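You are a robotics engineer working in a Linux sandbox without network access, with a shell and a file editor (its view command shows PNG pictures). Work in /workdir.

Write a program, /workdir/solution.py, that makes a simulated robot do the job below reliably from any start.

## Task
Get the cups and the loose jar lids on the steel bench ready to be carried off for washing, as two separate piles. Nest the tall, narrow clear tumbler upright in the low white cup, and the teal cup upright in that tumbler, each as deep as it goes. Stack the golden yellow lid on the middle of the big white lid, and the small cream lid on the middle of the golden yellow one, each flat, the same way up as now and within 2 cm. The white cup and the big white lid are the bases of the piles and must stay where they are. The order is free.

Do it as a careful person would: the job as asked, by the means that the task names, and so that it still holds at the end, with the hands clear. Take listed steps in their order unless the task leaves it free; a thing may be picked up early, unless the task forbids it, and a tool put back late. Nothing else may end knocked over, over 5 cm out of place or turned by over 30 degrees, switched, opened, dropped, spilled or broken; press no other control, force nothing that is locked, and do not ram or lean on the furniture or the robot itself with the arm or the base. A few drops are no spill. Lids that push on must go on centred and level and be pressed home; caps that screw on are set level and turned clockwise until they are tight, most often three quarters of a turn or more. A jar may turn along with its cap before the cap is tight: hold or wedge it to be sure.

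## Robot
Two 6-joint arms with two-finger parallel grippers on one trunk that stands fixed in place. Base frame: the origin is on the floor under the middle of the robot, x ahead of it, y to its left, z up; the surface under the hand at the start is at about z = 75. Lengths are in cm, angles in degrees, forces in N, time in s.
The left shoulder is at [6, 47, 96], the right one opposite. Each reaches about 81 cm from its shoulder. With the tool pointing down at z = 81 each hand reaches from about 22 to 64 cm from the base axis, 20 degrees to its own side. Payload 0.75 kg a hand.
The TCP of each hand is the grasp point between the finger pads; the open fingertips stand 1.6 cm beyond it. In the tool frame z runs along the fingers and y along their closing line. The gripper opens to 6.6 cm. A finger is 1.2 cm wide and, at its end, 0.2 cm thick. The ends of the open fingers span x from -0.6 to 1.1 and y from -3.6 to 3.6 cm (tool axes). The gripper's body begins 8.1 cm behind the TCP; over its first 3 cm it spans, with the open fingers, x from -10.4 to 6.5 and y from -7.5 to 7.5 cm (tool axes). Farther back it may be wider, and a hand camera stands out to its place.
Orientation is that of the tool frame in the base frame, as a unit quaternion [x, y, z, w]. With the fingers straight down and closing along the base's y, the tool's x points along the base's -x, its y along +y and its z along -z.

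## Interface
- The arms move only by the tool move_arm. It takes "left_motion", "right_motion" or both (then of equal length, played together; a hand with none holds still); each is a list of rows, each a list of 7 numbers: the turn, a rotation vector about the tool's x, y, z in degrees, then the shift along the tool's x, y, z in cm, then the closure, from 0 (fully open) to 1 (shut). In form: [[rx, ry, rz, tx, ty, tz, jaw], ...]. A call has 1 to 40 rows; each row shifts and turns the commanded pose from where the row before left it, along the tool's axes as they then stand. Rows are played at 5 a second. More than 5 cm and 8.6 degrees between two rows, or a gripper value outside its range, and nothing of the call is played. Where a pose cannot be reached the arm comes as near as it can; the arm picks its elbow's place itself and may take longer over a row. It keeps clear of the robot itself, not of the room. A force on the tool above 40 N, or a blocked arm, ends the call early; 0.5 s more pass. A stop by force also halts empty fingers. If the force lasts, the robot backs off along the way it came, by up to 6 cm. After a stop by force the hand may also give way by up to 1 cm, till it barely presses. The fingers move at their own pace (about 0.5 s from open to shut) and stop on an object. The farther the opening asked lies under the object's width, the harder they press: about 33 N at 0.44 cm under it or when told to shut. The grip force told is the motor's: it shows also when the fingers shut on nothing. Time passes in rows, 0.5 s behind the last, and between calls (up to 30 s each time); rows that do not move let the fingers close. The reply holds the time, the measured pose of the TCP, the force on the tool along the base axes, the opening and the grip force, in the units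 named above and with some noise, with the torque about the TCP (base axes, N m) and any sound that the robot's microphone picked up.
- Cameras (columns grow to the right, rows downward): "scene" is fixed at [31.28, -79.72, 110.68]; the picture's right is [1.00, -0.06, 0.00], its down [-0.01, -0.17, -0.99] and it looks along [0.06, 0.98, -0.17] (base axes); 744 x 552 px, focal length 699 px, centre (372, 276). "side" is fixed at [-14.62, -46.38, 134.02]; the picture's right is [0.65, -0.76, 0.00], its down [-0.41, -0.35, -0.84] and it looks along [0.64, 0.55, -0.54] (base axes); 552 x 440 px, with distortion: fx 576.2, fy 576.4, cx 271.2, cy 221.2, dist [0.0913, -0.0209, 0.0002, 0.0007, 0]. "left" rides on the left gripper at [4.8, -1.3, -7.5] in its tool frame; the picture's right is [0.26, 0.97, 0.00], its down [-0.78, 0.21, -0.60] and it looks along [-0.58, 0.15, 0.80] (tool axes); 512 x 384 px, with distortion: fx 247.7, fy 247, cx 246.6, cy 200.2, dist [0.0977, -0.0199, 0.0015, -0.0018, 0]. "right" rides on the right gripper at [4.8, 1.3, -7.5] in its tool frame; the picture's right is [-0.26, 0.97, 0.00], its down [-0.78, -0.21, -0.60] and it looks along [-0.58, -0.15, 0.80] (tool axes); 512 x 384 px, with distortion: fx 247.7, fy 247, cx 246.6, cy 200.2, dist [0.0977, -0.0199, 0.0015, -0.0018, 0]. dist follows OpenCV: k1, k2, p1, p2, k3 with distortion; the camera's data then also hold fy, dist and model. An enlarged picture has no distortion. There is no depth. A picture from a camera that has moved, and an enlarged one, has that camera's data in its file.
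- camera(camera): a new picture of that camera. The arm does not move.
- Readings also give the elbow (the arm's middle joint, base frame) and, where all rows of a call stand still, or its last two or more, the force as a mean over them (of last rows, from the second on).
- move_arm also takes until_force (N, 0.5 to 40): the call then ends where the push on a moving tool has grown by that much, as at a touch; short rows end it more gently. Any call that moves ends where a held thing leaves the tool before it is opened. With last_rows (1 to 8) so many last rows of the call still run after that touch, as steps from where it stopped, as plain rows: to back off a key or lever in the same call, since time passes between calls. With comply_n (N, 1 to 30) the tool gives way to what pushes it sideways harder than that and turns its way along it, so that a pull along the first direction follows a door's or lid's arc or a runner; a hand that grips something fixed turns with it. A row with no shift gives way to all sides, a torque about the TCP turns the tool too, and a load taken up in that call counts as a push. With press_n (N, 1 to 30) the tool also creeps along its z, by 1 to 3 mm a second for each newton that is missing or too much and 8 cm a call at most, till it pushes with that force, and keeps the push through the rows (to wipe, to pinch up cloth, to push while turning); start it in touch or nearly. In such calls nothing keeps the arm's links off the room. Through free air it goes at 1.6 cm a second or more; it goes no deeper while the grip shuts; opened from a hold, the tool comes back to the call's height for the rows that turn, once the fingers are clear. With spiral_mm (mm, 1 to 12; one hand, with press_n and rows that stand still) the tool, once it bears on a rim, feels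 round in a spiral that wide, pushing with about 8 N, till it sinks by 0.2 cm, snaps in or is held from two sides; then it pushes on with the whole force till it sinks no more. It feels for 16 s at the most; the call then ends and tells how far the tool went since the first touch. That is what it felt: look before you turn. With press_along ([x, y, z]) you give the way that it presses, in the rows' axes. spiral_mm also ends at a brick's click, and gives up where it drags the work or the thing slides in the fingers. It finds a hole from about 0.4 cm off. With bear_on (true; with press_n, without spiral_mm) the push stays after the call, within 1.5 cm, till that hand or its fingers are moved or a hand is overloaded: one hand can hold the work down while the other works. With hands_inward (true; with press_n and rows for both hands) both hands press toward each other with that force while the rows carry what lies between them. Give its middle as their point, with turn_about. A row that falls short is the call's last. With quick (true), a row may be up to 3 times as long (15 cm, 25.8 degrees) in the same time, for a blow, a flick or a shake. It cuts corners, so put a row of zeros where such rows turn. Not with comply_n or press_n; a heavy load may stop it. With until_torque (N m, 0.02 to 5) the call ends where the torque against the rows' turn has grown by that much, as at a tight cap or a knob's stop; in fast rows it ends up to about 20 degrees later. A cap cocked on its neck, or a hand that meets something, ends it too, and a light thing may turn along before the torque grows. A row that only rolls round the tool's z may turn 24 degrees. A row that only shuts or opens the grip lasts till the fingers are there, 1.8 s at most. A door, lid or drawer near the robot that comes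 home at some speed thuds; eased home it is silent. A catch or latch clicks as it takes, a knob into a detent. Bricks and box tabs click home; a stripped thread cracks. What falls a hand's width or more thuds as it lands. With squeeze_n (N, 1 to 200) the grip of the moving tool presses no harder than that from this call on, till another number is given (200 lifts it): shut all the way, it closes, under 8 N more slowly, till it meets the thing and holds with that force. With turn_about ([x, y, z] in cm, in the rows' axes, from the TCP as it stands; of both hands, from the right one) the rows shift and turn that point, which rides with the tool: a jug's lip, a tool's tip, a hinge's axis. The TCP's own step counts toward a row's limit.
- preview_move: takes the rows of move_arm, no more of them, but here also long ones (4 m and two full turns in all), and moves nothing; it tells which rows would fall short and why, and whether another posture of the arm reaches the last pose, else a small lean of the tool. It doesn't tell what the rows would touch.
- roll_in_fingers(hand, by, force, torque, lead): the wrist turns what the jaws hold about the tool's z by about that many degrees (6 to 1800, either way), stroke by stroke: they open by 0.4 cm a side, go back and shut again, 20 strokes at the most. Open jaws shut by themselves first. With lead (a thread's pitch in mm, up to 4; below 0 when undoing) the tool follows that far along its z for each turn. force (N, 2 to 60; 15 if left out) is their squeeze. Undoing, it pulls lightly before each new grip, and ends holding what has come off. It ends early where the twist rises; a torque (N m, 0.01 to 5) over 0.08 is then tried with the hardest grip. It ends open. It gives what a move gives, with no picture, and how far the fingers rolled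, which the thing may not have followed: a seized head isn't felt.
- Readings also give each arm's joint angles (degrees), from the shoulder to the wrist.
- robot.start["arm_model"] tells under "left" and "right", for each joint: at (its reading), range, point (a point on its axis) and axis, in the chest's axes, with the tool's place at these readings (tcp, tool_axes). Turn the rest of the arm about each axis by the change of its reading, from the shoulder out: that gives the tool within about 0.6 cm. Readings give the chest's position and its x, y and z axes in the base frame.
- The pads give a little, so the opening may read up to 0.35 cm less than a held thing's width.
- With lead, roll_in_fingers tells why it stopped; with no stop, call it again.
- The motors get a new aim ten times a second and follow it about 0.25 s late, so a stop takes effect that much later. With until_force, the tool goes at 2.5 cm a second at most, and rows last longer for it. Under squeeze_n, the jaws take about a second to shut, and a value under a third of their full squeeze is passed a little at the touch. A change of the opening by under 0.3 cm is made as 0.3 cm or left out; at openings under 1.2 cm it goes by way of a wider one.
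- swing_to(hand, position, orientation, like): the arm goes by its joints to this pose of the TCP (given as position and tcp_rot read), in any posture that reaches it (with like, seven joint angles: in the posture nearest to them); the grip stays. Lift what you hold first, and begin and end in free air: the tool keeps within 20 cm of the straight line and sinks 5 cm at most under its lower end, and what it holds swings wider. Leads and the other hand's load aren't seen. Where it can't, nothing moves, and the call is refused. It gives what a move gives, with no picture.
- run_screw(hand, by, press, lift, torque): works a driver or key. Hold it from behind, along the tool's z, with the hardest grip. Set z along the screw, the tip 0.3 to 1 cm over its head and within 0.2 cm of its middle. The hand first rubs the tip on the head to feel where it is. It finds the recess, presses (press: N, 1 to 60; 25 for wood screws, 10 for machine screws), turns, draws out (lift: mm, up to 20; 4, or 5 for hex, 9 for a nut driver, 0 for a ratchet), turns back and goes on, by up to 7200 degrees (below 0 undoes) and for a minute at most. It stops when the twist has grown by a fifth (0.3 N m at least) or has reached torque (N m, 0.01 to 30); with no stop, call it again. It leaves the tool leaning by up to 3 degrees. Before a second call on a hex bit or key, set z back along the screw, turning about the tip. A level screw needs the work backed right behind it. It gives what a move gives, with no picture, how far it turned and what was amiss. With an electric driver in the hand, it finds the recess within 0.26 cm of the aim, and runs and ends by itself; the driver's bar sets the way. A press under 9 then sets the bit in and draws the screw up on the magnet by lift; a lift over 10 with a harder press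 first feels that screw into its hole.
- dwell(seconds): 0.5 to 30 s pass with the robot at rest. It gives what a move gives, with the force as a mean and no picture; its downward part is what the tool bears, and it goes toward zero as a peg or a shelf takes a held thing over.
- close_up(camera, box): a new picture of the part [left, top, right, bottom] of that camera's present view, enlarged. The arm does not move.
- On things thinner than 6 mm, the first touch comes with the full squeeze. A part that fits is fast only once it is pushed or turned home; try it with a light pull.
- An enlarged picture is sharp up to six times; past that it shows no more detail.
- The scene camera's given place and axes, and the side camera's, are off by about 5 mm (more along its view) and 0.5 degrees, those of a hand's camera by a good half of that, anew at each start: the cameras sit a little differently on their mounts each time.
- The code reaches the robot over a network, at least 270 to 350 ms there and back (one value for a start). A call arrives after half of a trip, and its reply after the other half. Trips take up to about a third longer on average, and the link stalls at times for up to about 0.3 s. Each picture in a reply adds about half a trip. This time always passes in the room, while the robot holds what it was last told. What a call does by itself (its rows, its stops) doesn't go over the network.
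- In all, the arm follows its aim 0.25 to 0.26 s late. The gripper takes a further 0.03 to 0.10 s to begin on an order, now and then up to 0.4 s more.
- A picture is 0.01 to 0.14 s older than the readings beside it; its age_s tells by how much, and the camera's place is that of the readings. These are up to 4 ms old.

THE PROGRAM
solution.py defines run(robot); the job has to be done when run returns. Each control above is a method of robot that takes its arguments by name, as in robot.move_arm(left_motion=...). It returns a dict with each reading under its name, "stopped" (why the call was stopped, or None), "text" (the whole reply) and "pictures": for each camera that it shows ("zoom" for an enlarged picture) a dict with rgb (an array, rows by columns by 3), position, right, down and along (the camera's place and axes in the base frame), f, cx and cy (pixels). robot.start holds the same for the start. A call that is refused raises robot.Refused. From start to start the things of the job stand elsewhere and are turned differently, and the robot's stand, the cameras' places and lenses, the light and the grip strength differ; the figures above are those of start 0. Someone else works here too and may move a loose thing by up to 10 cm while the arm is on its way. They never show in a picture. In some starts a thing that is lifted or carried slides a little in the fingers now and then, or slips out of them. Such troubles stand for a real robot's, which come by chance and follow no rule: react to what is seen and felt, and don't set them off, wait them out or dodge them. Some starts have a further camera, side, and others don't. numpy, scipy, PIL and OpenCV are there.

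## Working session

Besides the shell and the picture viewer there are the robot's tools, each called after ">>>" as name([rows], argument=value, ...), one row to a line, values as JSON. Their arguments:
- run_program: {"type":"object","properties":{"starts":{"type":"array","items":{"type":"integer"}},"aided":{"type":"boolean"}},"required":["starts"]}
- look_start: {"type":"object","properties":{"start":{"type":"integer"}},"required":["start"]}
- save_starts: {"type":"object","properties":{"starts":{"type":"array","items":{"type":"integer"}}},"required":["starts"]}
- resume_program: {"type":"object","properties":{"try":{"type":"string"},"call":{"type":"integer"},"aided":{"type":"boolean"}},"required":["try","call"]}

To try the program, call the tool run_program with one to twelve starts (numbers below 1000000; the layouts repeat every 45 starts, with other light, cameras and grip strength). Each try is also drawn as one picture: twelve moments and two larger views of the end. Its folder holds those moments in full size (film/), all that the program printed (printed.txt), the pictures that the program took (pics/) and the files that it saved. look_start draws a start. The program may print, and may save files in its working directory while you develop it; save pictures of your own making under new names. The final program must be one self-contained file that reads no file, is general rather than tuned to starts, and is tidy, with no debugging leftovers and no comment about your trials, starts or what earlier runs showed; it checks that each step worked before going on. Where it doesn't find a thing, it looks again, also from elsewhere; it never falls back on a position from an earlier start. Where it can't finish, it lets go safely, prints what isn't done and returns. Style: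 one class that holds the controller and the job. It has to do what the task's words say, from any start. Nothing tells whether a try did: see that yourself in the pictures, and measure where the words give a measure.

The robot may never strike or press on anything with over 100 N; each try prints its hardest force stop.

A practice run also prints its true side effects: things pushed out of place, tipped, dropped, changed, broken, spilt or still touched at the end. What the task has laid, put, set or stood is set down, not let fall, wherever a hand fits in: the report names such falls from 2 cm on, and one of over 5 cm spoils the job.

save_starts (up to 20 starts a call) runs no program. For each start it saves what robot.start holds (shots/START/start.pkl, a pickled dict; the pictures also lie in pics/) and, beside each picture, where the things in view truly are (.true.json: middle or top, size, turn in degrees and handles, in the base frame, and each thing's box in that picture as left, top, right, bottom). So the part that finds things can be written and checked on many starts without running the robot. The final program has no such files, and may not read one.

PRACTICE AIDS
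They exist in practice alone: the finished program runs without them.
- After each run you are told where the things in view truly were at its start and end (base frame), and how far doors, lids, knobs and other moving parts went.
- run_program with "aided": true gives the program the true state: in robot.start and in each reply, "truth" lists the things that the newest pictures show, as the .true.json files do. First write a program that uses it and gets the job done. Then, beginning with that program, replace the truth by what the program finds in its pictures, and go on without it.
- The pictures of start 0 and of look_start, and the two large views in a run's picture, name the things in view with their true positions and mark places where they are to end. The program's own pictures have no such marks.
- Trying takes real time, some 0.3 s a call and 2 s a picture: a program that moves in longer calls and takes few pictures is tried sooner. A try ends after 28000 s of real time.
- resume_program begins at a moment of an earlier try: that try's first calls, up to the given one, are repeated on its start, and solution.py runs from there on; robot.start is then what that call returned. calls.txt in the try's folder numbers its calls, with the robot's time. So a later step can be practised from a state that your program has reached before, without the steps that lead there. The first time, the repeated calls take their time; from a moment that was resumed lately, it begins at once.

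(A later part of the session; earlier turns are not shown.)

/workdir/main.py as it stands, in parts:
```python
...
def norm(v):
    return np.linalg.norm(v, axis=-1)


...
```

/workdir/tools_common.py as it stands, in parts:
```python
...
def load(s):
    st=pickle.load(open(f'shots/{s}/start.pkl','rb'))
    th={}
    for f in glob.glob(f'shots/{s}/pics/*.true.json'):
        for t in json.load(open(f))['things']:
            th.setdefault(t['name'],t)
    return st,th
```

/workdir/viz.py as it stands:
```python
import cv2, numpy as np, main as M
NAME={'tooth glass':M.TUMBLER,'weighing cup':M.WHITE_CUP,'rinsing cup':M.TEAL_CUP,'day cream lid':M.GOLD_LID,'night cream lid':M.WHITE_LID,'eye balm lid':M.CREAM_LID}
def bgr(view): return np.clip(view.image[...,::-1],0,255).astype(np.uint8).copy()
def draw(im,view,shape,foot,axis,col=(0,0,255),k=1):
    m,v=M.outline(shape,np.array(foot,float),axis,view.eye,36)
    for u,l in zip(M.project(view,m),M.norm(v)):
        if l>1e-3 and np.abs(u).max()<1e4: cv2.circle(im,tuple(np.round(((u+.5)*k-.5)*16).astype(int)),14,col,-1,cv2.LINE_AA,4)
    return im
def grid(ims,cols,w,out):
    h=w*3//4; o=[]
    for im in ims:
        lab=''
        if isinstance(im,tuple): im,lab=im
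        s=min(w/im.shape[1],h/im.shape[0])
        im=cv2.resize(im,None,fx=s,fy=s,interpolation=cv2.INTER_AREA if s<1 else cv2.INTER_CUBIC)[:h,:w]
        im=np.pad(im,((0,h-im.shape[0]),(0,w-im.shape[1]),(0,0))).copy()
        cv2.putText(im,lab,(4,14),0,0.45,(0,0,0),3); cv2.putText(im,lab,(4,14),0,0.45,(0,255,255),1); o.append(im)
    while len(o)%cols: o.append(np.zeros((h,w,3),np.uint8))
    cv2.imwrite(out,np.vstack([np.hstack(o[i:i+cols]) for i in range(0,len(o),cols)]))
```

>>> run_program(starts=[30,31,32,33,34,35,36,37,38,39])

```text
start 30: the program ran to its end; ended at 344 s after 188 calls; force stops 0; side effects: none; picture: runs/040_start30/film.png
truly, at the start (base frame, cm): tooth glass middle [47.7, -17.4, 80.3], turned 137.0 degrees; weighing cup middle [33.8, -18.7, 78.0], turned -40.0 degrees; rinsing cup middle [60.5, -14.5, 79.3], turned 160.0 degrees; day cream lid middle [49.0, 0.0, 75.6], turned 90.0 degrees; night cream lid middle [37.0, 2.0, 75.6], turned 90.0 degrees; eye balm lid middle [45.0, 10.0, 75.6], turned 90.0 degrees; shoe polisher switch middle [53.5, 23.0, 85.0], slid to 0.0 (shut 0.0, open 2.2); polishing brush middle [63.0, 4.3, 87.0], turned to -0.0 degrees (shut 0.0, open 360.0); shoe polisher middle [63.0, 19.0, 85.0], turned -90.0 degrees
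truly, at the end (base frame, cm): tooth glass middle [33.9, -18.5, 80.7], turned 145.0 degrees; weighing cup middle [33.8, -18.7, 78.0], turned -40.0 degrees; rinsing cup middle [33.9, -18.5, 83.0], turned 176.0 degrees; day cream lid middle [36.9, 2.0, 76.9], turned 90.0 degrees; night cream lid middle [37.0, 2.0, 75.6], turned 90.0 degrees; eye balm lid middle [37.0, 2.0, 78.2], turned 90.0 degrees; shoe polisher switch middle [53.5, 23.0, 85.0], slid to 0.0 (shut 0.0, open 2.2); left ankle boot middle [37.0, 52.0, 84.3], turned 90.0 degrees; shoe polisher middle [63.0, 19.0, 85.0], turned -90.0 degrees; shoe dryer middle [53.5, -42.0, 87.5], turned -90.0 degrees; polishing brush middle [63.0, 4.3, 87.0], turned to -0.0 degrees (shut 0.0, open 360.0); shoe dryer start button middle [64.7, -52.0, 89.0], slid to -0.0 (shut 0.0, open 0.3)
truly, parts that move: shoe polisher switch slides from 0 (shut) to 22 (open) mm: 0 at the start, 0 to 0 on the way, 0 at the end; polishing brush turns from 0 (shut) to 360 (open) degrees: -0 at the start, -0 to -0 on the way, -0 at the end; shoe dryer start button slides from 0 (shut) to 3 (open) mm: -0 at the start, -0 to -0 on the way, -0 at the end

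start 31: the program ran to its end; ended at 325 s after 190 calls; force stops 0; side effects: none; picture: runs/040_start31/film.png
truly, at the start (base frame, cm): tooth glass middle [52.7, -19.9, 80.3], turned 98.0 degrees; weighing cup middle [33.9, -16.4, 78.0], turned -33.0 degrees; rinsing cup middle [59.2, -3.5, 79.3], turned 110.0 degrees; day cream lid middle [49.0, 0.0, 75.6], turned 90.0 degrees; night cream lid middle [37.0, 2.0, 75.6], turned 90.0 degrees; eye balm lid middle [45.0, 10.0, 75.6], turned 90.0 degrees; shoe polisher switch middle [53.5, 23.0, 85.0], slid to 0.0 (shut 0.0, open 2.2); polishing brush middle [63.0, 4.3, 87.0], turned to -0.0 degrees (shut 0.0, open 360.0); shoe polisher middle [63.0, 19.0, 85.0], turned -90.0 degrees
truly, at the end (base frame, cm): tooth glass middle [34.1, -16.0, 80.7], turned 108.0 degrees; weighing cup middle [34.2, -16.2, 78.0], turned -31.0 degrees; rinsing cup middle [34.1, -16.0, 83.0], turned 148.0 degrees; day cream lid middle [36.9, 1.9, 76.9], turned 89.0 degrees; night cream lid middle [37.0, 2.0, 75.6], turned 90.0 degrees; eye balm lid middle [37.1, 1.9, 78.2], turned 61.0 degrees; shoe polisher switch middle [53.5, 23.0, 85.0], slid to 0.0 (shut 0.0, open 2.2); left ankle boot middle [37.0, 52.0, 84.3], turned 90.0 degrees; shoe polisher middle [63.0, 19.0, 85.0], turned -90.0 degrees; shoe dryer middle [53.5, -42.0, 87.5], turned -90.0 degrees; polishing brush middle [63.0, 4.3, 87.0], turned to -0.0 degrees (shut 0.0, open 360.0); shoe dryer start button middle [64.7, -52.0, 89.0], slid to -0.0 (shut 0.0, open 0.3)
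truly, parts that move: shoe polisher switch slides from 0 (shut) to 22 (open) mm: 0 at the start, 0 to 0 on the way, 0 at the end; polishing brush turns from 0 (shut) to 360 (open) degrees: -0 at the start, -0 to -0 on the way, -0 at the end; shoe dryer start button slides from 0 (shut) to 3 (open) mm: -0 at the start, -0 to -0 on the way, -0 at the end

start 32: the program ran to its end; ended at 293 s after 161 calls; force stops 0; side effects: none; picture: runs/040_start32/film.png
truly, at the start (base frame, cm): tooth glass middle [57.2, -22.9, 80.3], turned -149.0 degrees; weighing cup middle [26.6, -23.7, 78.0], turned 149.0 degrees; rinsing cup middle [56.6, -9.0, 79.3], turned 11.0 degrees; day cream lid middle [44.0, -5.0, 75.6], turned 90.0 degrees; night cream lid middle [32.0, -3.0, 75.6], turned 90.0 degrees; eye balm lid middle [40.0, 5.0, 75.6], turned 90.0 degrees; shoe polisher switch middle [48.5, 18.0, 85.0], slid to 0.0 (shut 0.0, open 2.2); polishing brush middle [58.0, -0.7, 87.0], turned to -0.0 degrees (shut 0.0, open 360.0); shoe polisher middle [58.0, 14.0, 85.0], turned -90.0 degrees
truly, at the end (base frame, cm): tooth glass middle [26.7, -23.7, 80.7], turned -155.0 degrees; weighing cup middle [26.6, -23.7, 78.0], turned 149.0 degrees; rinsing cup middle [26.7, -23.7, 82.9], turned 28.0 degrees; day cream lid middle [32.0, -3.0, 76.9], turned 90.0 degrees; night cream lid middle [32.0, -3.0, 75.6], turned 90.0 degrees; eye balm lid middle [32.0, -3.1, 78.2], turned 90.0 degrees; shoe polisher switch middle [48.5, 18.0, 85.0], slid to 0.0 (shut 0.0, open 2.2); shoe polisher middle [58.0, 14.0, 85.0], turned -90.0 degrees; left ankle boot middle [32.0, 47.0, 84.3], turned 90.0 degrees; polishing brush middle [58.0, -0.7, 87.0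], turned to -0.0 degrees (shut 0.0, open 360.0); shoe dryer middle [48.5, -47.0, 87.5], turned -90.0 degrees
truly, parts that move: shoe polisher switch slides from 0 (shut) to 22 (open) mm: 0 at the start, 0 to 0 on the way, 0 at the end; polishing brush turns from 0 (shut) to 360 (open) degrees: -0 at the start, -0 to -0 on the way, -0 at the end

start 33: the program ran to its end; ended at 333 s after 190 calls; force stops 1, the hardest at 40 N; side effects: none; picture: runs/040_start33/film.png
truly, at the start (base frame, cm): tooth glass middle [43.1, -7.6, 80.3], turned -90.0 degrees; weighing cup middle [30.4, -12.1, 78.0], turned 22.0 degrees; rinsing cup middle [59.3, -5.5, 79.3], turned -31.0 degrees; day cream lid middle [49.0, 5.0, 75.6], turned 90.0 degrees; night cream lid middle [37.0, 7.0, 75.6], turned 90.0 degrees; eye balm lid middle [45.0, 15.0, 75.6], turned 90.0 degrees; shoe polisher switch middle [53.5, 28.0, 85.0], slid to 0.0 (shut 0.0, open 2.2); polishing brush middle [63.0, 9.3, 87.0], turned to -0.0 degrees (shut 0.0, open 360.0); shoe polisher middle [63.0, 24.0, 85.0], turned -90.0 degrees; shoe dryer middle [53.5, -37.0, 87.5], turned -90.0 degrees
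truly, at the end (base frame, cm): tooth glass middle [30.1, -12.3, 80.7], turned -99.0 degrees; weighing cup middle [30.4, -12.1, 78.0], turned 22.0 degrees; rinsing cup middle [30.1, -12.3, 83.0], turned -58.0 degrees; day cream lid middle [37.0, 7.1, 76.9], turned 90.0 degrees; night cream lid middle [37.0, 7.0, 75.6], turned 90.0 degrees; eye balm lid middle [37.0, 7.2, 78.2], turned 74.0 degrees; shoe polisher switch middle [53.5, 28.0, 85.0], slid to 0.0 (shut 0.0, open 2.2); left ankle boot middle [37.0, 57.0, 84.3], turned 90.0 degrees; shoe polisher middle [63.0, 24.0, 85.0], turned -90.0 degrees; shoe dryer middle [53.5, -37.0, 87.5], turned -90.0 degrees; shoe dryer start button middle [64.7, -47.0, 89.0], slid to -0.0 (shut 0.0, open 0.3); dehumidifier switch middle [56.5, 60.0, 108.0], slid to 0.0 (shut 0.0, open 2.0); polishing brush middle [63.0, 9.3, 87.0], turned to -0.0 degrees (shut 0.0, open 360.0)
truly, parts that move: shoe polisher switch slides from 0 (shut) to 22 (open) mm: 0 at the start, 0 to 0 on the way, 0 at the end; polishing brush turns from 0 (shut) to 360 (open) degrees: -0 at the start, -0 to -0 on the way, -0 at the end; shoe dryer start button slides from 0 (shut) to 3 (open) mm: -0 at the start, -0 to -0 on the way, -0 at the end; dehumidifier switch slides from 0 (shut) to 20 (open) mm: 0 at the start, 0 to 0 on the way, 0 at the end
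Setback: a move was stopped: stopped in row 3 (right hand): the force on the tool passed its limit at 40 N (the readings are from after the stop); the commanded pose is now the measured one.

start 34: the program ran to its end; ended at 286 s after 162 calls; force stops 0; side effects: none; picture: runs/040_start34/film.png
truly, at the start (base frame, cm): tooth glass middle [55.9, -27.2, 80.3], turned -72.0 degrees; weighing cup middle [31.1, -19.6, 78.0], turned 30.0 degrees; rinsing cup middle [60.8, -9.3, 79.3], turned 120.0 degrees; day cream lid middle [49.0, -5.0, 75.6], turned 90.0 degrees; night cream lid middle [37.0, -3.0, 75.6], turned 90.0 degrees; eye balm lid middle [45.0, 5.0, 75.6], turned 90.0 degrees; shoe polisher switch middle [53.5, 18.0, 85.0], slid to 0.0 (shut 0.0, open 2.2); polishing brush middle [63.0, -0.7, 87.0], turned to -0.0 degrees (shut 0.0, open 360.0); shoe polisher middle [63.0, 14.0, 85.0], turned -90.0 degrees
truly, at the end (base frame, cm): tooth glass middle [31.2, -19.6, 80.7], turned -84.0 degrees; weighing cup middle [31.1, -19.6, 78.0], turned 30.0 degrees; rinsing cup middle [31.2, -19.6, 83.0], turned 128.0 degrees; day cream lid middle [37.1, -3.0, 76.9], turned 90.0 degrees; night cream lid middle [37.0, -3.0, 75.6], turned 90.0 degrees; eye balm lid middle [37.0, -3.0, 78.2], turned 92.0 degrees; shoe polisher switch middle [53.5, 18.0, 85.0], slid to 0.0 (shut 0.0, open 2.2); left ankle boot middle [37.0, 47.0, 84.3], turned 90.0 degrees; shoe polisher middle [63.0, 14.0, 85.0], turned -90.0 degrees; dehumidifier switch middle [56.5, 50.0, 108.0], slid to 0.0 (shut 0.0, open 2.0); shoe dryer middle [53.5, -47.0, 87.5], turned -90.0 degrees; polishing brush middle [63.0, -0.7, 87.0], turned to -0.0 degrees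 (shut 0.0, open 360.0)
truly, parts that move: shoe polisher switch slides from 0 (shut) to 22 (open) mm: 0 at the start, 0 to 0 on the way, 0 at the end; polishing brush turns from 0 (shut) to 360 (open) degrees: -0 at the start, -0 to -0 on the way, -0 at the end; dehumidifier switch slides from 0 (shut) to 20 (open) mm: 0 at the start, 0 to 0 on the way, 0 at the end

start 35: the program ran to its end; ended at 279 s after 162 calls; force stops 0; side effects: none; picture: runs/040_start35/film.png
truly, at the start (base frame, cm): tooth glass middle [47.6, -10.8, 80.3], turned 56.0 degrees; weighing cup middle [35.4, -7.0, 78.0], turned -170.0 degrees; rinsing cup middle [60.2, -11.9, 79.3], turned -10.0 degrees; day cream lid middle [49.0, 5.0, 75.6], turned 90.0 degrees; night cream lid middle [37.0, 7.0, 75.6], turned 90.0 degrees; eye balm lid middle [45.0, 15.0, 75.6], turned 90.0 degrees; shoe polisher switch middle [53.5, 28.0, 85.0], slid to 0.0 (shut 0.0, open 2.2); polishing brush middle [63.0, 9.3, 87.0], turned to -0.0 degrees (shut 0.0, open 360.0); shoe polisher middle [63.0, 24.0, 85.0], turned -90.0 degrees
truly, at the end (base frame, cm): tooth glass middle [35.2, -7.2, 80.7], turned 53.0 degrees; weighing cup middle [35.4, -7.0, 78.0], turned -170.0 degrees; rinsing cup middle [35.2, -7.2, 83.1], turned -14.0 degrees; day cream lid middle [37.0, 6.9, 76.9], turned 61.0 degrees; night cream lid middle [37.0, 7.0, 75.6], turned 90.0 degrees; eye balm lid middle [37.0, 6.8, 78.2], turned 91.0 degrees; shoe polisher switch middle [53.5, 28.0, 85.0], slid to 0.0 (shut 0.0, open 2.2); left ankle boot middle [37.0, 57.0, 84.3], turned 90.0 degrees; shoe polisher middle [63.0, 24.0, 85.0], turned -90.0 degrees; shoe dryer middle [53.5, -37.0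, 87.5], turned -90.0 degrees; shoe dryer start button middle [64.7, -47.0, 89.0], slid to -0.0 (shut 0.0, open 0.3)
truly, parts that move: shoe polisher switch slides from 0 (shut) to 22 (open) mm: 0 at the start, 0 to 0 on the way, 0 at the end; polishing brush turns from 0 (shut) to 360 (open) degrees: -0 at the start, -0 to -0 on the way, -0 at the end; shoe dryer start button slides from 0 (shut) to 3 (open) mm: -0 at the start, -0 to -0 on the way, -0 at the end

start 36: the program ran to its end; ended at 326 s after 182 calls; force stops 0; side effects: none; picture: runs/040_start36/film.png
truly, at the start (base frame, cm): tooth glass middle [48.9, -26.6, 80.3], turned 95.0 degrees; weighing cup middle [30.1, -25.9, 78.0], turned 68.0 degrees; rinsing cup middle [52.6, -12.1, 79.3], turned -106.0 degrees; day cream lid middle [44.0, -5.0, 75.6], turned 90.0 degrees; night cream lid middle [32.0, -3.0, 75.6], turned 90.0 degrees; eye balm lid middle [40.0, 5.0, 75.6], turned 90.0 degrees; shoe polisher switch middle [48.5, 18.0, 85.0], slid to 0.0 (shut 0.0, open 2.2); polishing brush middle [58.0, -0.7, 87.0], turned to -0.0 degrees (shut 0.0, open 360.0); shoe polisher middle [58.0, 14.0, 85.0], turned -90.0 degrees
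truly, at the end (base frame, cm): tooth glass middle [30.1, -25.9, 80.7], turned 97.0 degrees; weighing cup middle [30.1, -25.9, 78.0], turned 68.0 degrees; rinsing cup middle [30.1, -25.9, 83.0], turned -88.0 degrees; day cream lid middle [32.0, -3.0, 76.9], turned 90.0 degrees; night cream lid middle [32.0, -3.0, 75.6], turned 90.0 degrees; eye balm lid middle [31.8, -3.0, 78.2], turned 90.0 degrees; shoe polisher switch middle [48.5, 18.0, 85.0], slid to 0.0 (shut 0.0, open 2.2); shoe polisher middle [58.0, 14.0, 85.0], turned -90.0 degrees; polishing brush middle [58.0, -0.7, 87.0], turned to -0.0 degrees (shut 0.0, open 360.0); shoe dryer middle [48.5, -47.0, 87.5], turned -90.0 degrees; left ankle boot middle [32.0, 47.0, 84.3], turned 90.0 degrees; shoe dryer start button middle [59.7, -57.0, 89.0], slid to -0.0 (shut 0.0, open 0.3)
truly, parts that move: shoe polisher switch slides from 0 (shut) to 22 (open) mm: 0 at the start, 0 to 0 on the way, 0 at the end; polishing brush turns from 0 (shut) to 360 (open) degrees: -0 at the start, -0 to -0 on the way, -0 at the end; shoe dryer start button slides from 0 (shut) to 3 (open) mm: -0 at the start, -0 to -0 on the way, -0 at the end
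Setback: the teal cup is not seen where it should be.

start 37: the program ran to its end; ended at 278 s after 161 calls; force stops 0; side effects: none; picture: runs/040_start37/film.png
truly, at the start (base frame, cm): tooth glass middle [43.0, -22.2, 80.3], turned 94.0 degrees; weighing cup middle [37.3, -9.7, 78.0], turned 92.0 degrees; rinsing cup middle [49.5, -10.0, 79.3], turned -72.0 degrees; day cream lid middle [44.0, 0.0, 75.6], turned 90.0 degrees; night cream lid middle [32.0, 2.0, 75.6], turned 90.0 degrees; eye balm lid middle [40.0, 10.0, 75.6], turned 90.0 degrees; shoe dryer middle [48.5, -42.0, 87.5], turned -90.0 degrees; shoe polisher switch middle [48.5, 23.0, 85.0], slid to 0.0 (shut 0.0, open 2.2); polishing brush middle [58.0, 4.3, 87.0], turned to -0.0 degrees (shut 0.0, open 360.0); shoe dryer start button middle [59.7, -52.0, 89.0], slid to -0.0 (shut 0.0, open 0.3); shoe polisher middle [58.0, 19.0, 85.0], turned -90.0 degrees
truly, at the end (base frame, cm): tooth glass middle [37.4, -9.8, 80.7], turned 87.0 degrees; weighing cup middle [37.3, -9.7, 78.0], turned 92.0 degrees; rinsing cup middle [37.4, -9.8, 83.0], turned -62.0 degrees; day cream lid middle [32.0, 2.0, 76.9], turned 106.0 degrees; night cream lid middle [32.0, 2.0, 75.6], turned 90.0 degrees; eye balm lid middle [32.0, 1.8, 78.2], turned 120.0 degrees; shoe polisher switch middle [48.5, 23.0, 85.0], slid to 0.0 (shut 0.0, open 2.2); left ankle boot middle [32.0, 52.0, 84.3], turned 90.0 degrees; shoe polisher middle [58.0, 19.0, 85.0], turned -90.0 degrees; shoe dryer middle [48.5, -42.0, 87.5], turned -90.0 degrees; shoe dryer start button middle [59.7, -52.0, 89.0], slid to -0.0 (shut 0.0, open 0.3); polishing brush middle [58.0, 4.3, 87.0], turned to -0.0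 degrees (shut 0.0, open 360.0)
truly, parts that move: shoe polisher switch slides from 0 (shut) to 22 (open) mm: 0 at the start, 0 to 0 on the way, 0 at the end; polishing brush turns from 0 (shut) to 360 (open) degrees: -0 at the start, -0 to -0 on the way, -0 at the end; shoe dryer start button slides from 0 (shut) to 3 (open) mm: -0 at the start, -0 to -0 on the way, -0 at the end; dehumidifier switch slides from 0 (shut) to 20 (open) mm: 0 at the start, 0 to 0 on the way, 0 at the end

start 38: the program ran to its end; ended at 285 s after 160 calls; force stops 0; side effects: none; picture: runs/040_start38/film.png
truly, at the start (base frame, cm): tooth glass middle [49.0, -17.0, 80.3], turned 90.0 degrees; weighing cup middle [32.0, -15.3, 78.0], turned -177.0 degrees; rinsing cup middle [49.8, -7.0, 79.3], turned 49.0 degrees; day cream lid middle [49.0, 5.0, 75.6], turned 90.0 degrees; night cream lid middle [37.0, 7.0, 75.6], turned 90.0 degrees; eye balm lid middle [45.0, 15.0, 75.6], turned 90.0 degrees; shoe polisher switch middle [53.5, 28.0, 85.0], slid to 0.0 (shut 0.0, open 2.2); polishing brush middle [63.0, 9.3, 87.0], turned to -0.0 degrees (shut 0.0, open 360.0); shoe polisher middle [63.0, 24.0, 85.0], turned -90.0 degrees; shoe dryer middle [53.5, -37.0, 87.5], turned -90.0 degrees; shoe dryer start button middle [64.7, -47.0, 89.0], slid to -0.0 (shut 0.0, open 0.3)
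truly, at the end (base frame, cm): tooth glass middle [32.0, -15.4, 80.7], turned 86.0 degrees; weighing cup middle [32.0, -15.3, 78.0], turned -177.0 degrees; rinsing cup middle [32.1, -15.4, 83.0], turned 45.0 degrees; day cream lid middle [37.0, 7.2, 76.9], turned 106.0 degrees; night cream lid middle [37.0, 7.0, 75.6], turned 90.0 degrees; eye balm lid middle [36.9, 7.2, 78.2], turned 76.0 degrees; shoe polisher switch middle [53.5, 28.0, 85.0], slid to 0.0 (shut 0.0, open 2.2); left ankle boot middle [37.0, 57.0, 84.3], turned 90.0 degrees; shoe polisher middle [63.0, 24.0, 85.0], turned -90.0 degrees; shoe dryer middle [53.5, -37.0, 87.5], turned -90.0 degrees; shoe dryer start button middle [64.7, -47.0, 89.0], slid to -0.0 (shut 0.0, open 0.3); polishing brush middle [63.0, 9.3, 87.0], turned to -0.0 degrees (shut 0.0, open 360.0); left trainer middle [43.0, -65.0, 81.0], turned 180.0 degrees
truly, parts that move: shoe polisher switch slides from 0 (shut) to 22 (open) mm: 0 at the start, 0 to 0 on the way, 0 at the end; polishing brush turns from 0 (shut) to 360 (open) degrees: -0 at the start, -0 to -0 on the way, -0 at the end; shoe dryer start button slides from 0 (shut) to 3 (open) mm: -0 at the start, -0 to -0 on the way, -0 at the end

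start 39: the program ran to its end; ended at 302 s after 173 calls; force stops 0; side effects: none; picture: runs/040_start39/film.png
truly, at the start (base frame, cm): tooth glass middle [63.3, -15.0, 80.3], turned -20.0 degrees; weighing cup middle [33.7, -12.7, 78.0], turned 45.0 degrees; rinsing cup middle [48.5, -5.0, 79.3], turned -65.0 degrees; day cream lid middle [49.0, 5.0, 75.6], turned 90.0 degrees; night cream lid middle [37.0, 7.0, 75.6], turned 90.0 degrees; eye balm lid middle [45.0, 15.0, 75.6], turned 90.0 degrees; shoe dryer middle [53.5, -37.0, 87.5], turned -90.0 degrees; shoe polisher switch middle [53.5, 28.0, 85.0], slid to 0.0 (shut 0.0, open 2.2); shoe dryer start button middle [64.7, -47.0, 89.0], slid to -0.0 (shut 0.0, open 0.3); polishing brush middle [63.0, 9.3, 87.0], turned to -0.0 degrees (shut 0.0, open 360.0)
truly, at the end (base frame, cm): tooth glass middle [33.7, -13.0, 80.7], turned -17.0 degrees; weighing cup middle [33.7, -12.7, 78.0], turned 45.0 degrees; rinsing cup middle [33.7, -13.0, 82.9], turned -57.0 degrees; day cream lid middle [37.0, 7.0, 76.9], turned 91.0 degrees; night cream lid middle [37.0, 7.0, 75.6], turned 90.0 degrees; eye balm lid middle [37.1, 7.1, 78.2], turned 91.0 degrees; shoe polisher switch middle [53.5, 28.0, 85.0], slid to 0.0 (shut 0.0, open 2.2); left ankle boot middle [37.0, 57.0, 84.3], turned 90.0 degrees; shoe polisher middle [63.0, 24.0, 85.0], turned -90.0 degrees; shoe dryer middle [53.5, -37.0, 87.5], turned -90.0 degrees; shoe dryer start button middle [64.7, -47.0, 89.0], slid to -0.0 (shut 0.0, open 0.3); dehumidifier switch middle [56.5, 60.0, 108.0], slid to 0.0 (shut 0.0, open 2.0); polishing brush middle [63.0, 9.3, 87.0], turned to -0.0 degrees (shut 0.0, open 360.0)
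truly, parts that move: shoe polisher switch slides from 0 (shut) to 22 (open) mm: 0 at the start, 0 to 0 on the way, 0 at the end; shoe dryer start button slides from 0 (shut) to 3 (open) mm: -0 at the start, -0 to -0 on the way, -0 at the end; polishing brush turns from 0 (shut) to 360 (open) degrees: -0 at the start, -0 to -0 on the way, -0 at the end; dehumidifier switch slides from 0 (shut) to 20 (open) mm: 0 at the start, 0 to 0 on the way, 0 at the end
```

```bash
cd /workdir && cmp solution.py old/final_d.py && ls runs/040_start33 runs/040_start33/film && ls runs/040_start33/pics | wc -l && cat runs/040_start33/printed.txt && cat runs/040_start33/calls.txt | cut -c1-120 | awk '{printf "%s | ", $0} NR%5==0 {print ""}'
```

```text
runs/040_start33:
calls.txt
film
film.png
pics
printed.txt
solution.py

runs/040_start33/film:
00_0s.png
01_17s.png
02_67s.png
03_83s.png
04_99s.png
05_122s.png
06_137s.png
07_165s.png
08_200s.png
09_235s.png
10_283s.png
11_333s.png
236
Setback: a move was stopped: stopped in row 3 (right hand): the force on the tool passed its limit at 40 N (the readings are from after the stop); the commanded pose is now the measured one.
1 1.6 s move_arm | 2 3.1 s swing_to | 3 5.0 s move_arm | 4 6.4 s swing_to | 5 6.7 s camera | 
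6 7.3 s camera | 7 7.9 s camera | 8 8.4 s camera | 9 11.1 s move_arm | 10 11.4 s camera | 
11 16.7 s move_arm | 12 17.1 s camera | 13 20.2 s move_arm | 14 20.5 s camera | 15 23.2 s move_arm | 
16 23.6 s camera | 17 28.9 s move_arm | 18 29.2 s camera | 19 32.3 s move_arm | 20 32.7 s camera | 
21 66.7 s move_arm | 22 71.6 s move_arm | 23 72.0 s close_up | 24 72.5 s close_up | 25 73.1 s close_up | 
26 73.7 s close_up | 27 77.5 s move_arm | 28 77.8 s close_up | 29 78.4 s close_up | 30 79.0 s close_up | 
31 79.5 s close_up | 32 82.8 s move_arm | 33 84.8 s move_arm | 34 86.8 s move_arm | 35 87.2 s close_up | 
36 87.8 s close_up | 37 88.3 s close_up | 38 88.9 s close_up | 39 93.9 s move_arm | 40 94.2 s close_up | 
41 94.8 s close_up | 42 95.3 s close_up | 43 95.9 s close_up | 44 99.1 s move_arm | 45 100.9 s move_arm | 
46 102.3 s move_arm | 47 104.8 s move_arm | 48 107.1 s move_arm | 49 107.5 s close_up | 50 108.1 s close_up | 
51 108.6 s close_up | 52 109.2 s close_up | 53 113.7 s move_arm | 54 121.7 s move_arm | 55 122.0 s close_up | 
56 122.6 s close_up | 57 123.2 s close_up | 58 123.7 s close_up | 59 127.6 s move_arm | 60 127.9 s close_up | 
61 128.5 s close_up | 62 129.0 s close_up | 63 129.6 s close_up | 64 133.0 s move_arm | 65 135.0 s move_arm | 
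66 137.0 s move_arm | 67 137.4 s close_up | 68 138.0 s close_up | 69 138.6 s close_up | 70 139.1 s close_up | 
71 143.8 s move_arm | 72 144.2 s close_up | 73 144.8 s close_up | 74 145.3 s close_up | 75 145.9 s close_up | 
76 149.2 s move_arm | 77 150.9 s move_arm | 78 152.4 s move_arm | 79 155.0 s move_arm | 80 157.3 s move_arm | 
81 157.6 s close_up | 82 158.2 s close_up | 83 158.8 s close_up | 84 159.3 s close_up | 85 164.9 s move_arm | 
86 170.4 s move_arm | 87 170.7 s close_up | 88 171.3 s close_up | 89 171.8 s close_up | 90 172.4 s close_up | 
91 176.0 s move_arm | 92 176.3 s close_up | 93 176.9 s close_up | 94 177.5 s close_up | 95 178.1 s close_up | 
96 182.4 s move_arm | 97 184.1 s move_arm | 98 186.8 s move_arm | 99 187.1 s close_up | 100 187.7 s close_up | 
101 188.2 s close_up | 102 188.8 s close_up | 103 194.4 s move_arm | 104 194.8 s close_up | 105 195.3 s close_up | 
106 195.8 s close_up | 107 196.4 s close_up | 108 200.0 s move_arm | 109 203.7 s move_arm | 110 205.1 s move_arm | 
111 207.7 s move_arm | 112 210.0 s move_arm | 113 210.4 s close_up | 114 211.0 s close_up | 115 211.5 s close_up | 
116 212.1 s close_up | 117 215.7 s move_arm | 118 220.0 s move_arm | 119 220.4 s close_up | 120 221.0 s close_up | 
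121 221.6 s close_up | 122 222.2 s close_up | 123 225.6 s move_arm | 124 227.3 s move_arm | 125 227.7 s close_up | 
126 228.3 s close_up | 127 228.8 s close_up | 128 229.4 s close_up | 129 233.3 s move_arm | 130 234.9 s move_arm | 
131 237.7 s move_arm | 132 238.1 s close_up | 133 238.7 s close_up | 134 239.2 s close_up | 135 239.8 s close_up | 
136 242.9 s move_arm | 137 244.6 s move_arm | 138 244.9 s close_up | 139 245.5 s camera | 140 246.1 s camera | 
141 246.6 s close_up | 142 254.4 s move_arm | 143 254.7 s close_up | 144 255.3 s close_up | 145 255.8 s close_up | 
146 256.4 s close_up | 147 259.9 s move_arm | 148 261.7 s move_arm | 149 263.4 s move_arm | 150 265.1 s move_arm | 
151 268.7 s move_arm | 152 270.2 s move_arm | 153 270.6 s close_up | 154 271.2 s close_up | 155 271.7 s close_up | 
156 272.3 s close_up | 157 275.2 s move_arm | 158 277.4 s move_arm | 159 279.1 s move_arm | 160 283.0 s dwell | 
161 283.4 s close_up | 162 284.0 s close_up | 163 284.5 s close_up | 164 285.1 s close_up | 165 290.6 s move_arm | 
166 293.0 s move_arm | 167 293.4 s close_up | 168 294.0 s close_up | 169 294.6 s close_up | 170 295.1 s close_up | 
171 299.6 s move_arm | 172 303.2 s move_arm | 173 304.7 s move_arm | 174 305.1 s close_up | 175 305.7 s close_up | 
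176 306.3 s close_up | 177 306.8 s close_up | 178 310.8 s move_arm | 179 313.1 s move_arm | 180 313.5 s close_up | 
181 314.0 s close_up | 182 314.6 s close_up | 183 315.1 s close_up | 184 325.6 s move_arm | 185 327.5 s move_arm | 
186 330.2 s move_arm | 187 330.6 s close_up | 188 331.1 s close_up | 189 331.7 s close_up | 190 332.3 s close_up | 
```

View /workdir/runs/040_start33/film.png

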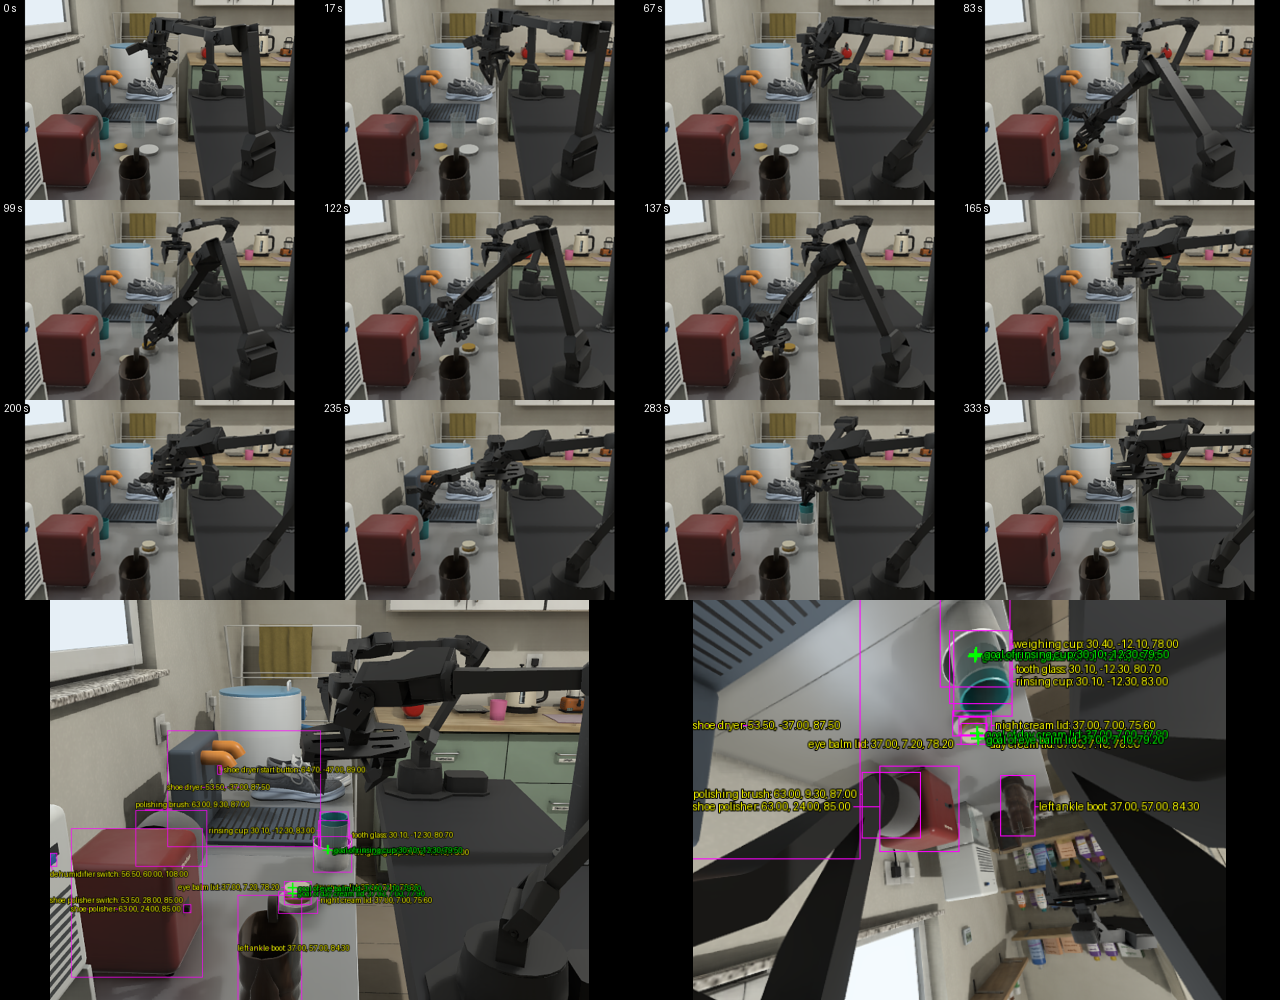

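```bash
cd /workdir && ls runs/040_start33/pics | grep png | tr '\n' ' '; echo; sed -n 1,30p viz.py | grep -n "def " ; grep -n "def grid" -A12 viz.py
```

```text
000_left.png 000_right.png 000_scene.png 000_side.png 006_scene.png 007_right.png 008_left.png 009_side.png 011_right.png 014_right.png 016_right.png 019_left.png 022_left.png 024_left.png 028_zoom.png 030_zoom.png 031_zoom.png 032_zoom.png 035_zoom.png 036_zoom.png 037_zoom.png 038_zoom.png 043_zoom.png 044_zoom.png 045_zoom.png 047_zoom.png 050_zoom.png 051_zoom.png 052_zoom.png 053_zoom.png 061_zoom.png 062_zoom.png 063_zoom.png 064_zoom.png 069_zoom.png 070_zoom.png 071_zoom.png 072_zoom.png 074_zoom.png 075_zoom.png 077_zoom.png 078_zoom.png 083_zoom.png 084_zoom.png 085_zoom.png 086_zoom.png 088_zoom.png 089_zoom.png 091_zoom.png 092_zoom.png 099_zoom.png 100_zoom.png 101_zoom.png 102_zoom.png 106_zoom.png 107_zoom.png 108_zoom.png 109_zoom.png 112_zoom.png 113_zoom.png 114_zoom.png 115_zoom.png 120_zoom.png 121_zoom.png 122_zoom.png 123_zoom.png 125_zoom.png 126_zoom.png 127_zoom.png 128_zoom.png 135_zoom.png 136_zoom.png 138_zoom.png 139_zoom.png 142_zoom.png 143_zoom.png 144_zoom.png 145_zoom.png 149_zoom.png 150_zoom.png 151_zoom.png 152_zoom.png 157_zoom.png 158_zoom.png 159_zoom.png 160_zoom.png 163_zoom.png 164_right.png 165_left.png 166_zoom.png 169_zoom.png 170_zoom.png 171_zoom.png 172_zoom.png 180_zoom.png 181_zoom.png 182_zoom.png 183_zoom.png 189_zoom.png 190_zoom.png 191_zoom.png 192_zoom.png 195_zoom.png 196_zoom.png 197_zoom.png 198_zoom.png 203_zoom.png 204_zoom.png 205_zoom.png 206_zoom.png 209_zoom.png 210_zoom.png 211_zoom.png 212_zoom.png 217_zoom.png 218_zoom.png 219_zoom.png 220_zoom.png 
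3:def bgr(view): return np.clip(view.image[...,::-1],0,255).astype(np.uint8).copy()
4:def draw(im,view,shape,foot,axis,col=(0,0,255),k=1):
9:def grid(ims,cols,w,out):
9:def grid(ims,cols,w,out):
10-    h=w*3//4; o=[]
11-    for im in ims:
12-        lab=''
13-        if isinstance(im,tuple): im,lab=im
14-        s=min(w/im.shape[1],h/im.shape[0])
15-        im=cv2.resize(im,None,fx=s,fy=s,interpolation=cv2.INTER_AREA if s<1 else cv2.INTER_CUBIC)[:h,:w]
16-        im=np.pad(im,((0,h-im.shape[0]),(0,w-im.shape[1]),(0,0))).copy()
17-        cv2.putText(im,lab,(4,14),0,0.45,(0,0,0),3); cv2.putText(im,lab,(4,14),0,0.45,(0,255,255),1); o.append(im)
18-    while len(o)%cols: o.append(np.zeros((h,w,3),np.uint8))
19-    cv2.imwrite(out,np.vstack([np.hstack(o[i:i+cols]) for i in range(0,len(o),cols)]))
```

```bash
cd /workdir && python3 - <<'E'
import cv2, viz, json
d='runs/040_start33/pics/'
n=['149_zoom','150_zoom','151_zoom','152_zoom','157_zoom','158_zoom','159_zoom','160_zoom','163_zoom','164_right','165_left','166_zoom']
viz.grid([(cv2.imread(d+x+'.png'),x) for x in n],4,400,'view/s33.png')
for x in ['150_zoom','158_zoom','164_right']:
    j=json.load(open(d+x+'.json')); print(x,{k:j[k] for k in j if k in('position','along')})
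E
grep -h "drive" runs/03[3-8]*/log.txt | python3 -c "
import sys,re,numpy as np
F=[]
for l in sys.stdin:
    m=re.findall(r'\[([-\d., ]+)\] [\d.]+\s*$',l)
    if m: F.append(np.linalg.norm([float(v) for v in m[0].split(',')]))
F=np.array(F); print(len(F),np.percentile(F,[50,90,99,99.9,100]))
"; grep -h STOPPED runs/0[2-3]*/log.txt | cut -c1-260 | tail -n 20
```

```text
150_zoom {'position': [52.65, -9.66, 91.1], 'along': [0.8614, 0.1807, -0.4747]}
158_zoom {'position': [52.7, -9.62, 90.45], 'along': [0.8612, 0.1798, -0.4755]}
164_right {'position': [52.07, -9.72, 91.27], 'along': [0.8599, 0.1771, -0.4788]}
845 [ 5.74195089 14.63276128 25.31654063 31.97886975 32.63893381]
108   207 STOPPED [('clear tumbler', array([ 47.71, -19.86,  83.67]))] None stopped in row 6 (right hand): the held thing left the tool; the commanded pose is now the measured one
107   210 STOPPED [('clear tumbler', array([ 54.82, -14.54,  81.96]))] None stopped in row 7 (right hand): the held thing left the tool; the commanded pose is now the measured one
140   256 STOPPED [('teal cup', array([61.32, -9.09, 83.15]))] None stopped in row 7 (right hand): the held thing left the tool; the commanded pose is now the measured one
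```

View /workdir/view/s33.png

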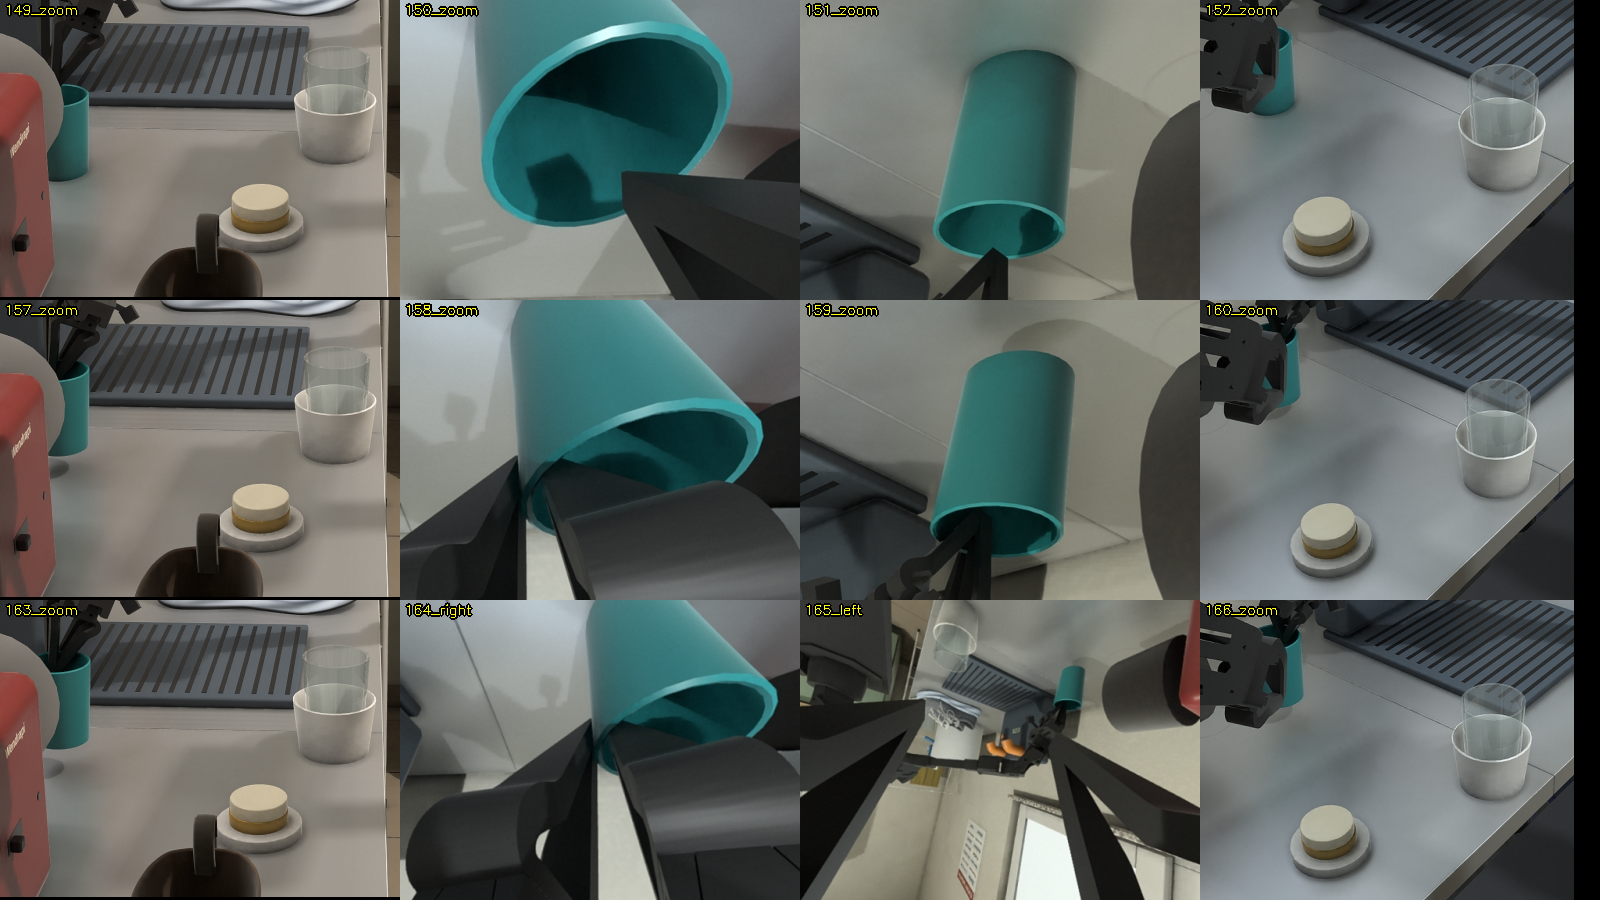

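```bash
cd /workdir && cat > solution.py <<'E'
def run(robot):
    s = robot.start
    print(s["text"])
    r = robot.dwell(seconds=1)
    print("after 1 s at rest:", r["right_contact_force"], r["right_position"], r["right_joint angles"], r["right_elbow"])
E
```

```text
(no output)
```

>>> resume_program(try="runs/040_start33", call=136)

```text
start 33: the program ran to its end; ended at 245 s after 1 calls; force stops 1, the hardest at 40 N; side effects: rinse cup is still touched; picture: runs/041_start33/film.png
truly, at the start (base frame, cm): tooth glass middle [43.1, -7.6, 80.3], turned -90.0 degrees; weighing cup middle [30.4, -12.1, 78.0], turned 22.0 degrees; rinsing cup middle [59.3, -5.5, 79.3], turned -31.0 degrees; day cream lid middle [49.0, 5.0, 75.6], turned 90.0 degrees; night cream lid middle [37.0, 7.0, 75.6], turned 90.0 degrees; eye balm lid middle [45.0, 15.0, 75.6], turned 90.0 degrees; shoe polisher switch middle [53.5, 28.0, 85.0], slid to 0.0 (shut 0.0, open 2.2); polishing brush middle [63.0, 9.3, 87.0], turned to -0.0 degrees (shut 0.0, open 360.0); shoe polisher middle [63.0, 24.0, 85.0], turned -90.0 degrees; shoe dryer middle [53.5, -37.0, 87.5], turned -90.0 degrees
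truly, at the end (base frame, cm): tooth glass middle [30.3, -12.2, 80.7], turned -91.0 degrees; weighing cup middle [30.4, -12.1, 78.0], turned 22.0 degrees; rinsing cup middle [58.6, -5.8, 82.8], turned -32.0 degrees; day cream lid middle [37.0, 7.1, 76.9], turned 90.0 degrees; night cream lid middle [37.0, 7.0, 75.6], turned 90.0 degrees; eye balm lid middle [37.0, 7.2, 78.2], turned 74.0 degrees; polishing brush middle [63.0, 9.3, 87.0], turned to -0.0 degrees (shut 0.0, open 360.0); shoe dryer middle [53.5, -37.0, 87.5], turned -90.0 degrees; shoe polisher middle [63.0, 24.0, 85.0], turned -90.0 degrees; shoe polisher switch middle [53.5, 28.0, 85.0], slid to 0.0 (shut 0.0, open 2.2); shoe dryer start button middle [64.7, -47.0, 89.0], slid to -0.0 (shut 0.0, open 0.3); shoe polisher cord middle [81.7, 27.5, 81.5]; left ankle boot middle [37.0, 57.0, 84.3], turned 90.0 degrees
truly, parts that move: shoe polisher switch slides from 0 (shut) to 22 (open) mm: 0 at the start, 0 to 0 on the way, 0 at the end; polishing brush turns from 0 (shut) to 360 (open) degrees: -0 at the start, -0 to -0 on the way, -0 at the end; shoe dryer start button slides from 0 (shut) to 3 (open) mm: -0 at the start, -0 to -0 on the way, -0 at the end
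t: 242.9
left_position: [27.58, 21.3, 106.5]
left_tcp_rot: [0.568, 0.723, -0.233, 0.317]
left_contact_force: [0.6, -0.9, -1.0]
left_wrist_torque: [-0.03, -0.01, 0.05]
left_width: 6.57
left_finger_force: 0.0
left_joint angles: [33.6, -26.9, 0.0, 126.8, 38.8, 48.9, -60.7]
left_elbow: [-0.9, 51.61, 125.4]
right_position: [59.53, -8.12, 86.5]
right_tcp_rot: [-0.183, 0.958, 0.043, 0.215]
right_contact_force: [-28.8, -22.0, -2.7]
right_wrist_torque: [0.25, -0.29, 0.02]
right_width: 0.47
right_finger_force: 32.8
right_joint angles: [38.0, 55.5, 0.0, 41.2, -7.9, 59.1, 18.9]
right_elbow: [28.1, -29.68, 108.08]
right joints allow a turn about the tool's z of: [150.0, -190.0]
chest position: [0.01, 0.0, 95.99]
chest axes: [[1.0, 0.0, 0.0], [0.0, 1.0, 0.0], [0.0, 0.0, 1.0]]
stops so far: 1, the hardest at 40 N
stopped in row 3 (right hand): the force on the tool passed its limit at 40 N (the readings are from after the stop); the commanded pose is now the measured one
after 1 s at rest: [-24.6, -19.5, -1.6] [59.58, -8.09, 86.56] [38.0, 55.6, 0.0, 40.9, -7.9, 59.1, 18.9] [28.2, -29.68, 108.01]
```

```bash
cd /workdir && cp old/final_d.py solution.py && cmp solution.py runs/040_start33/solution.py && echo restored
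```

```text
restored
```

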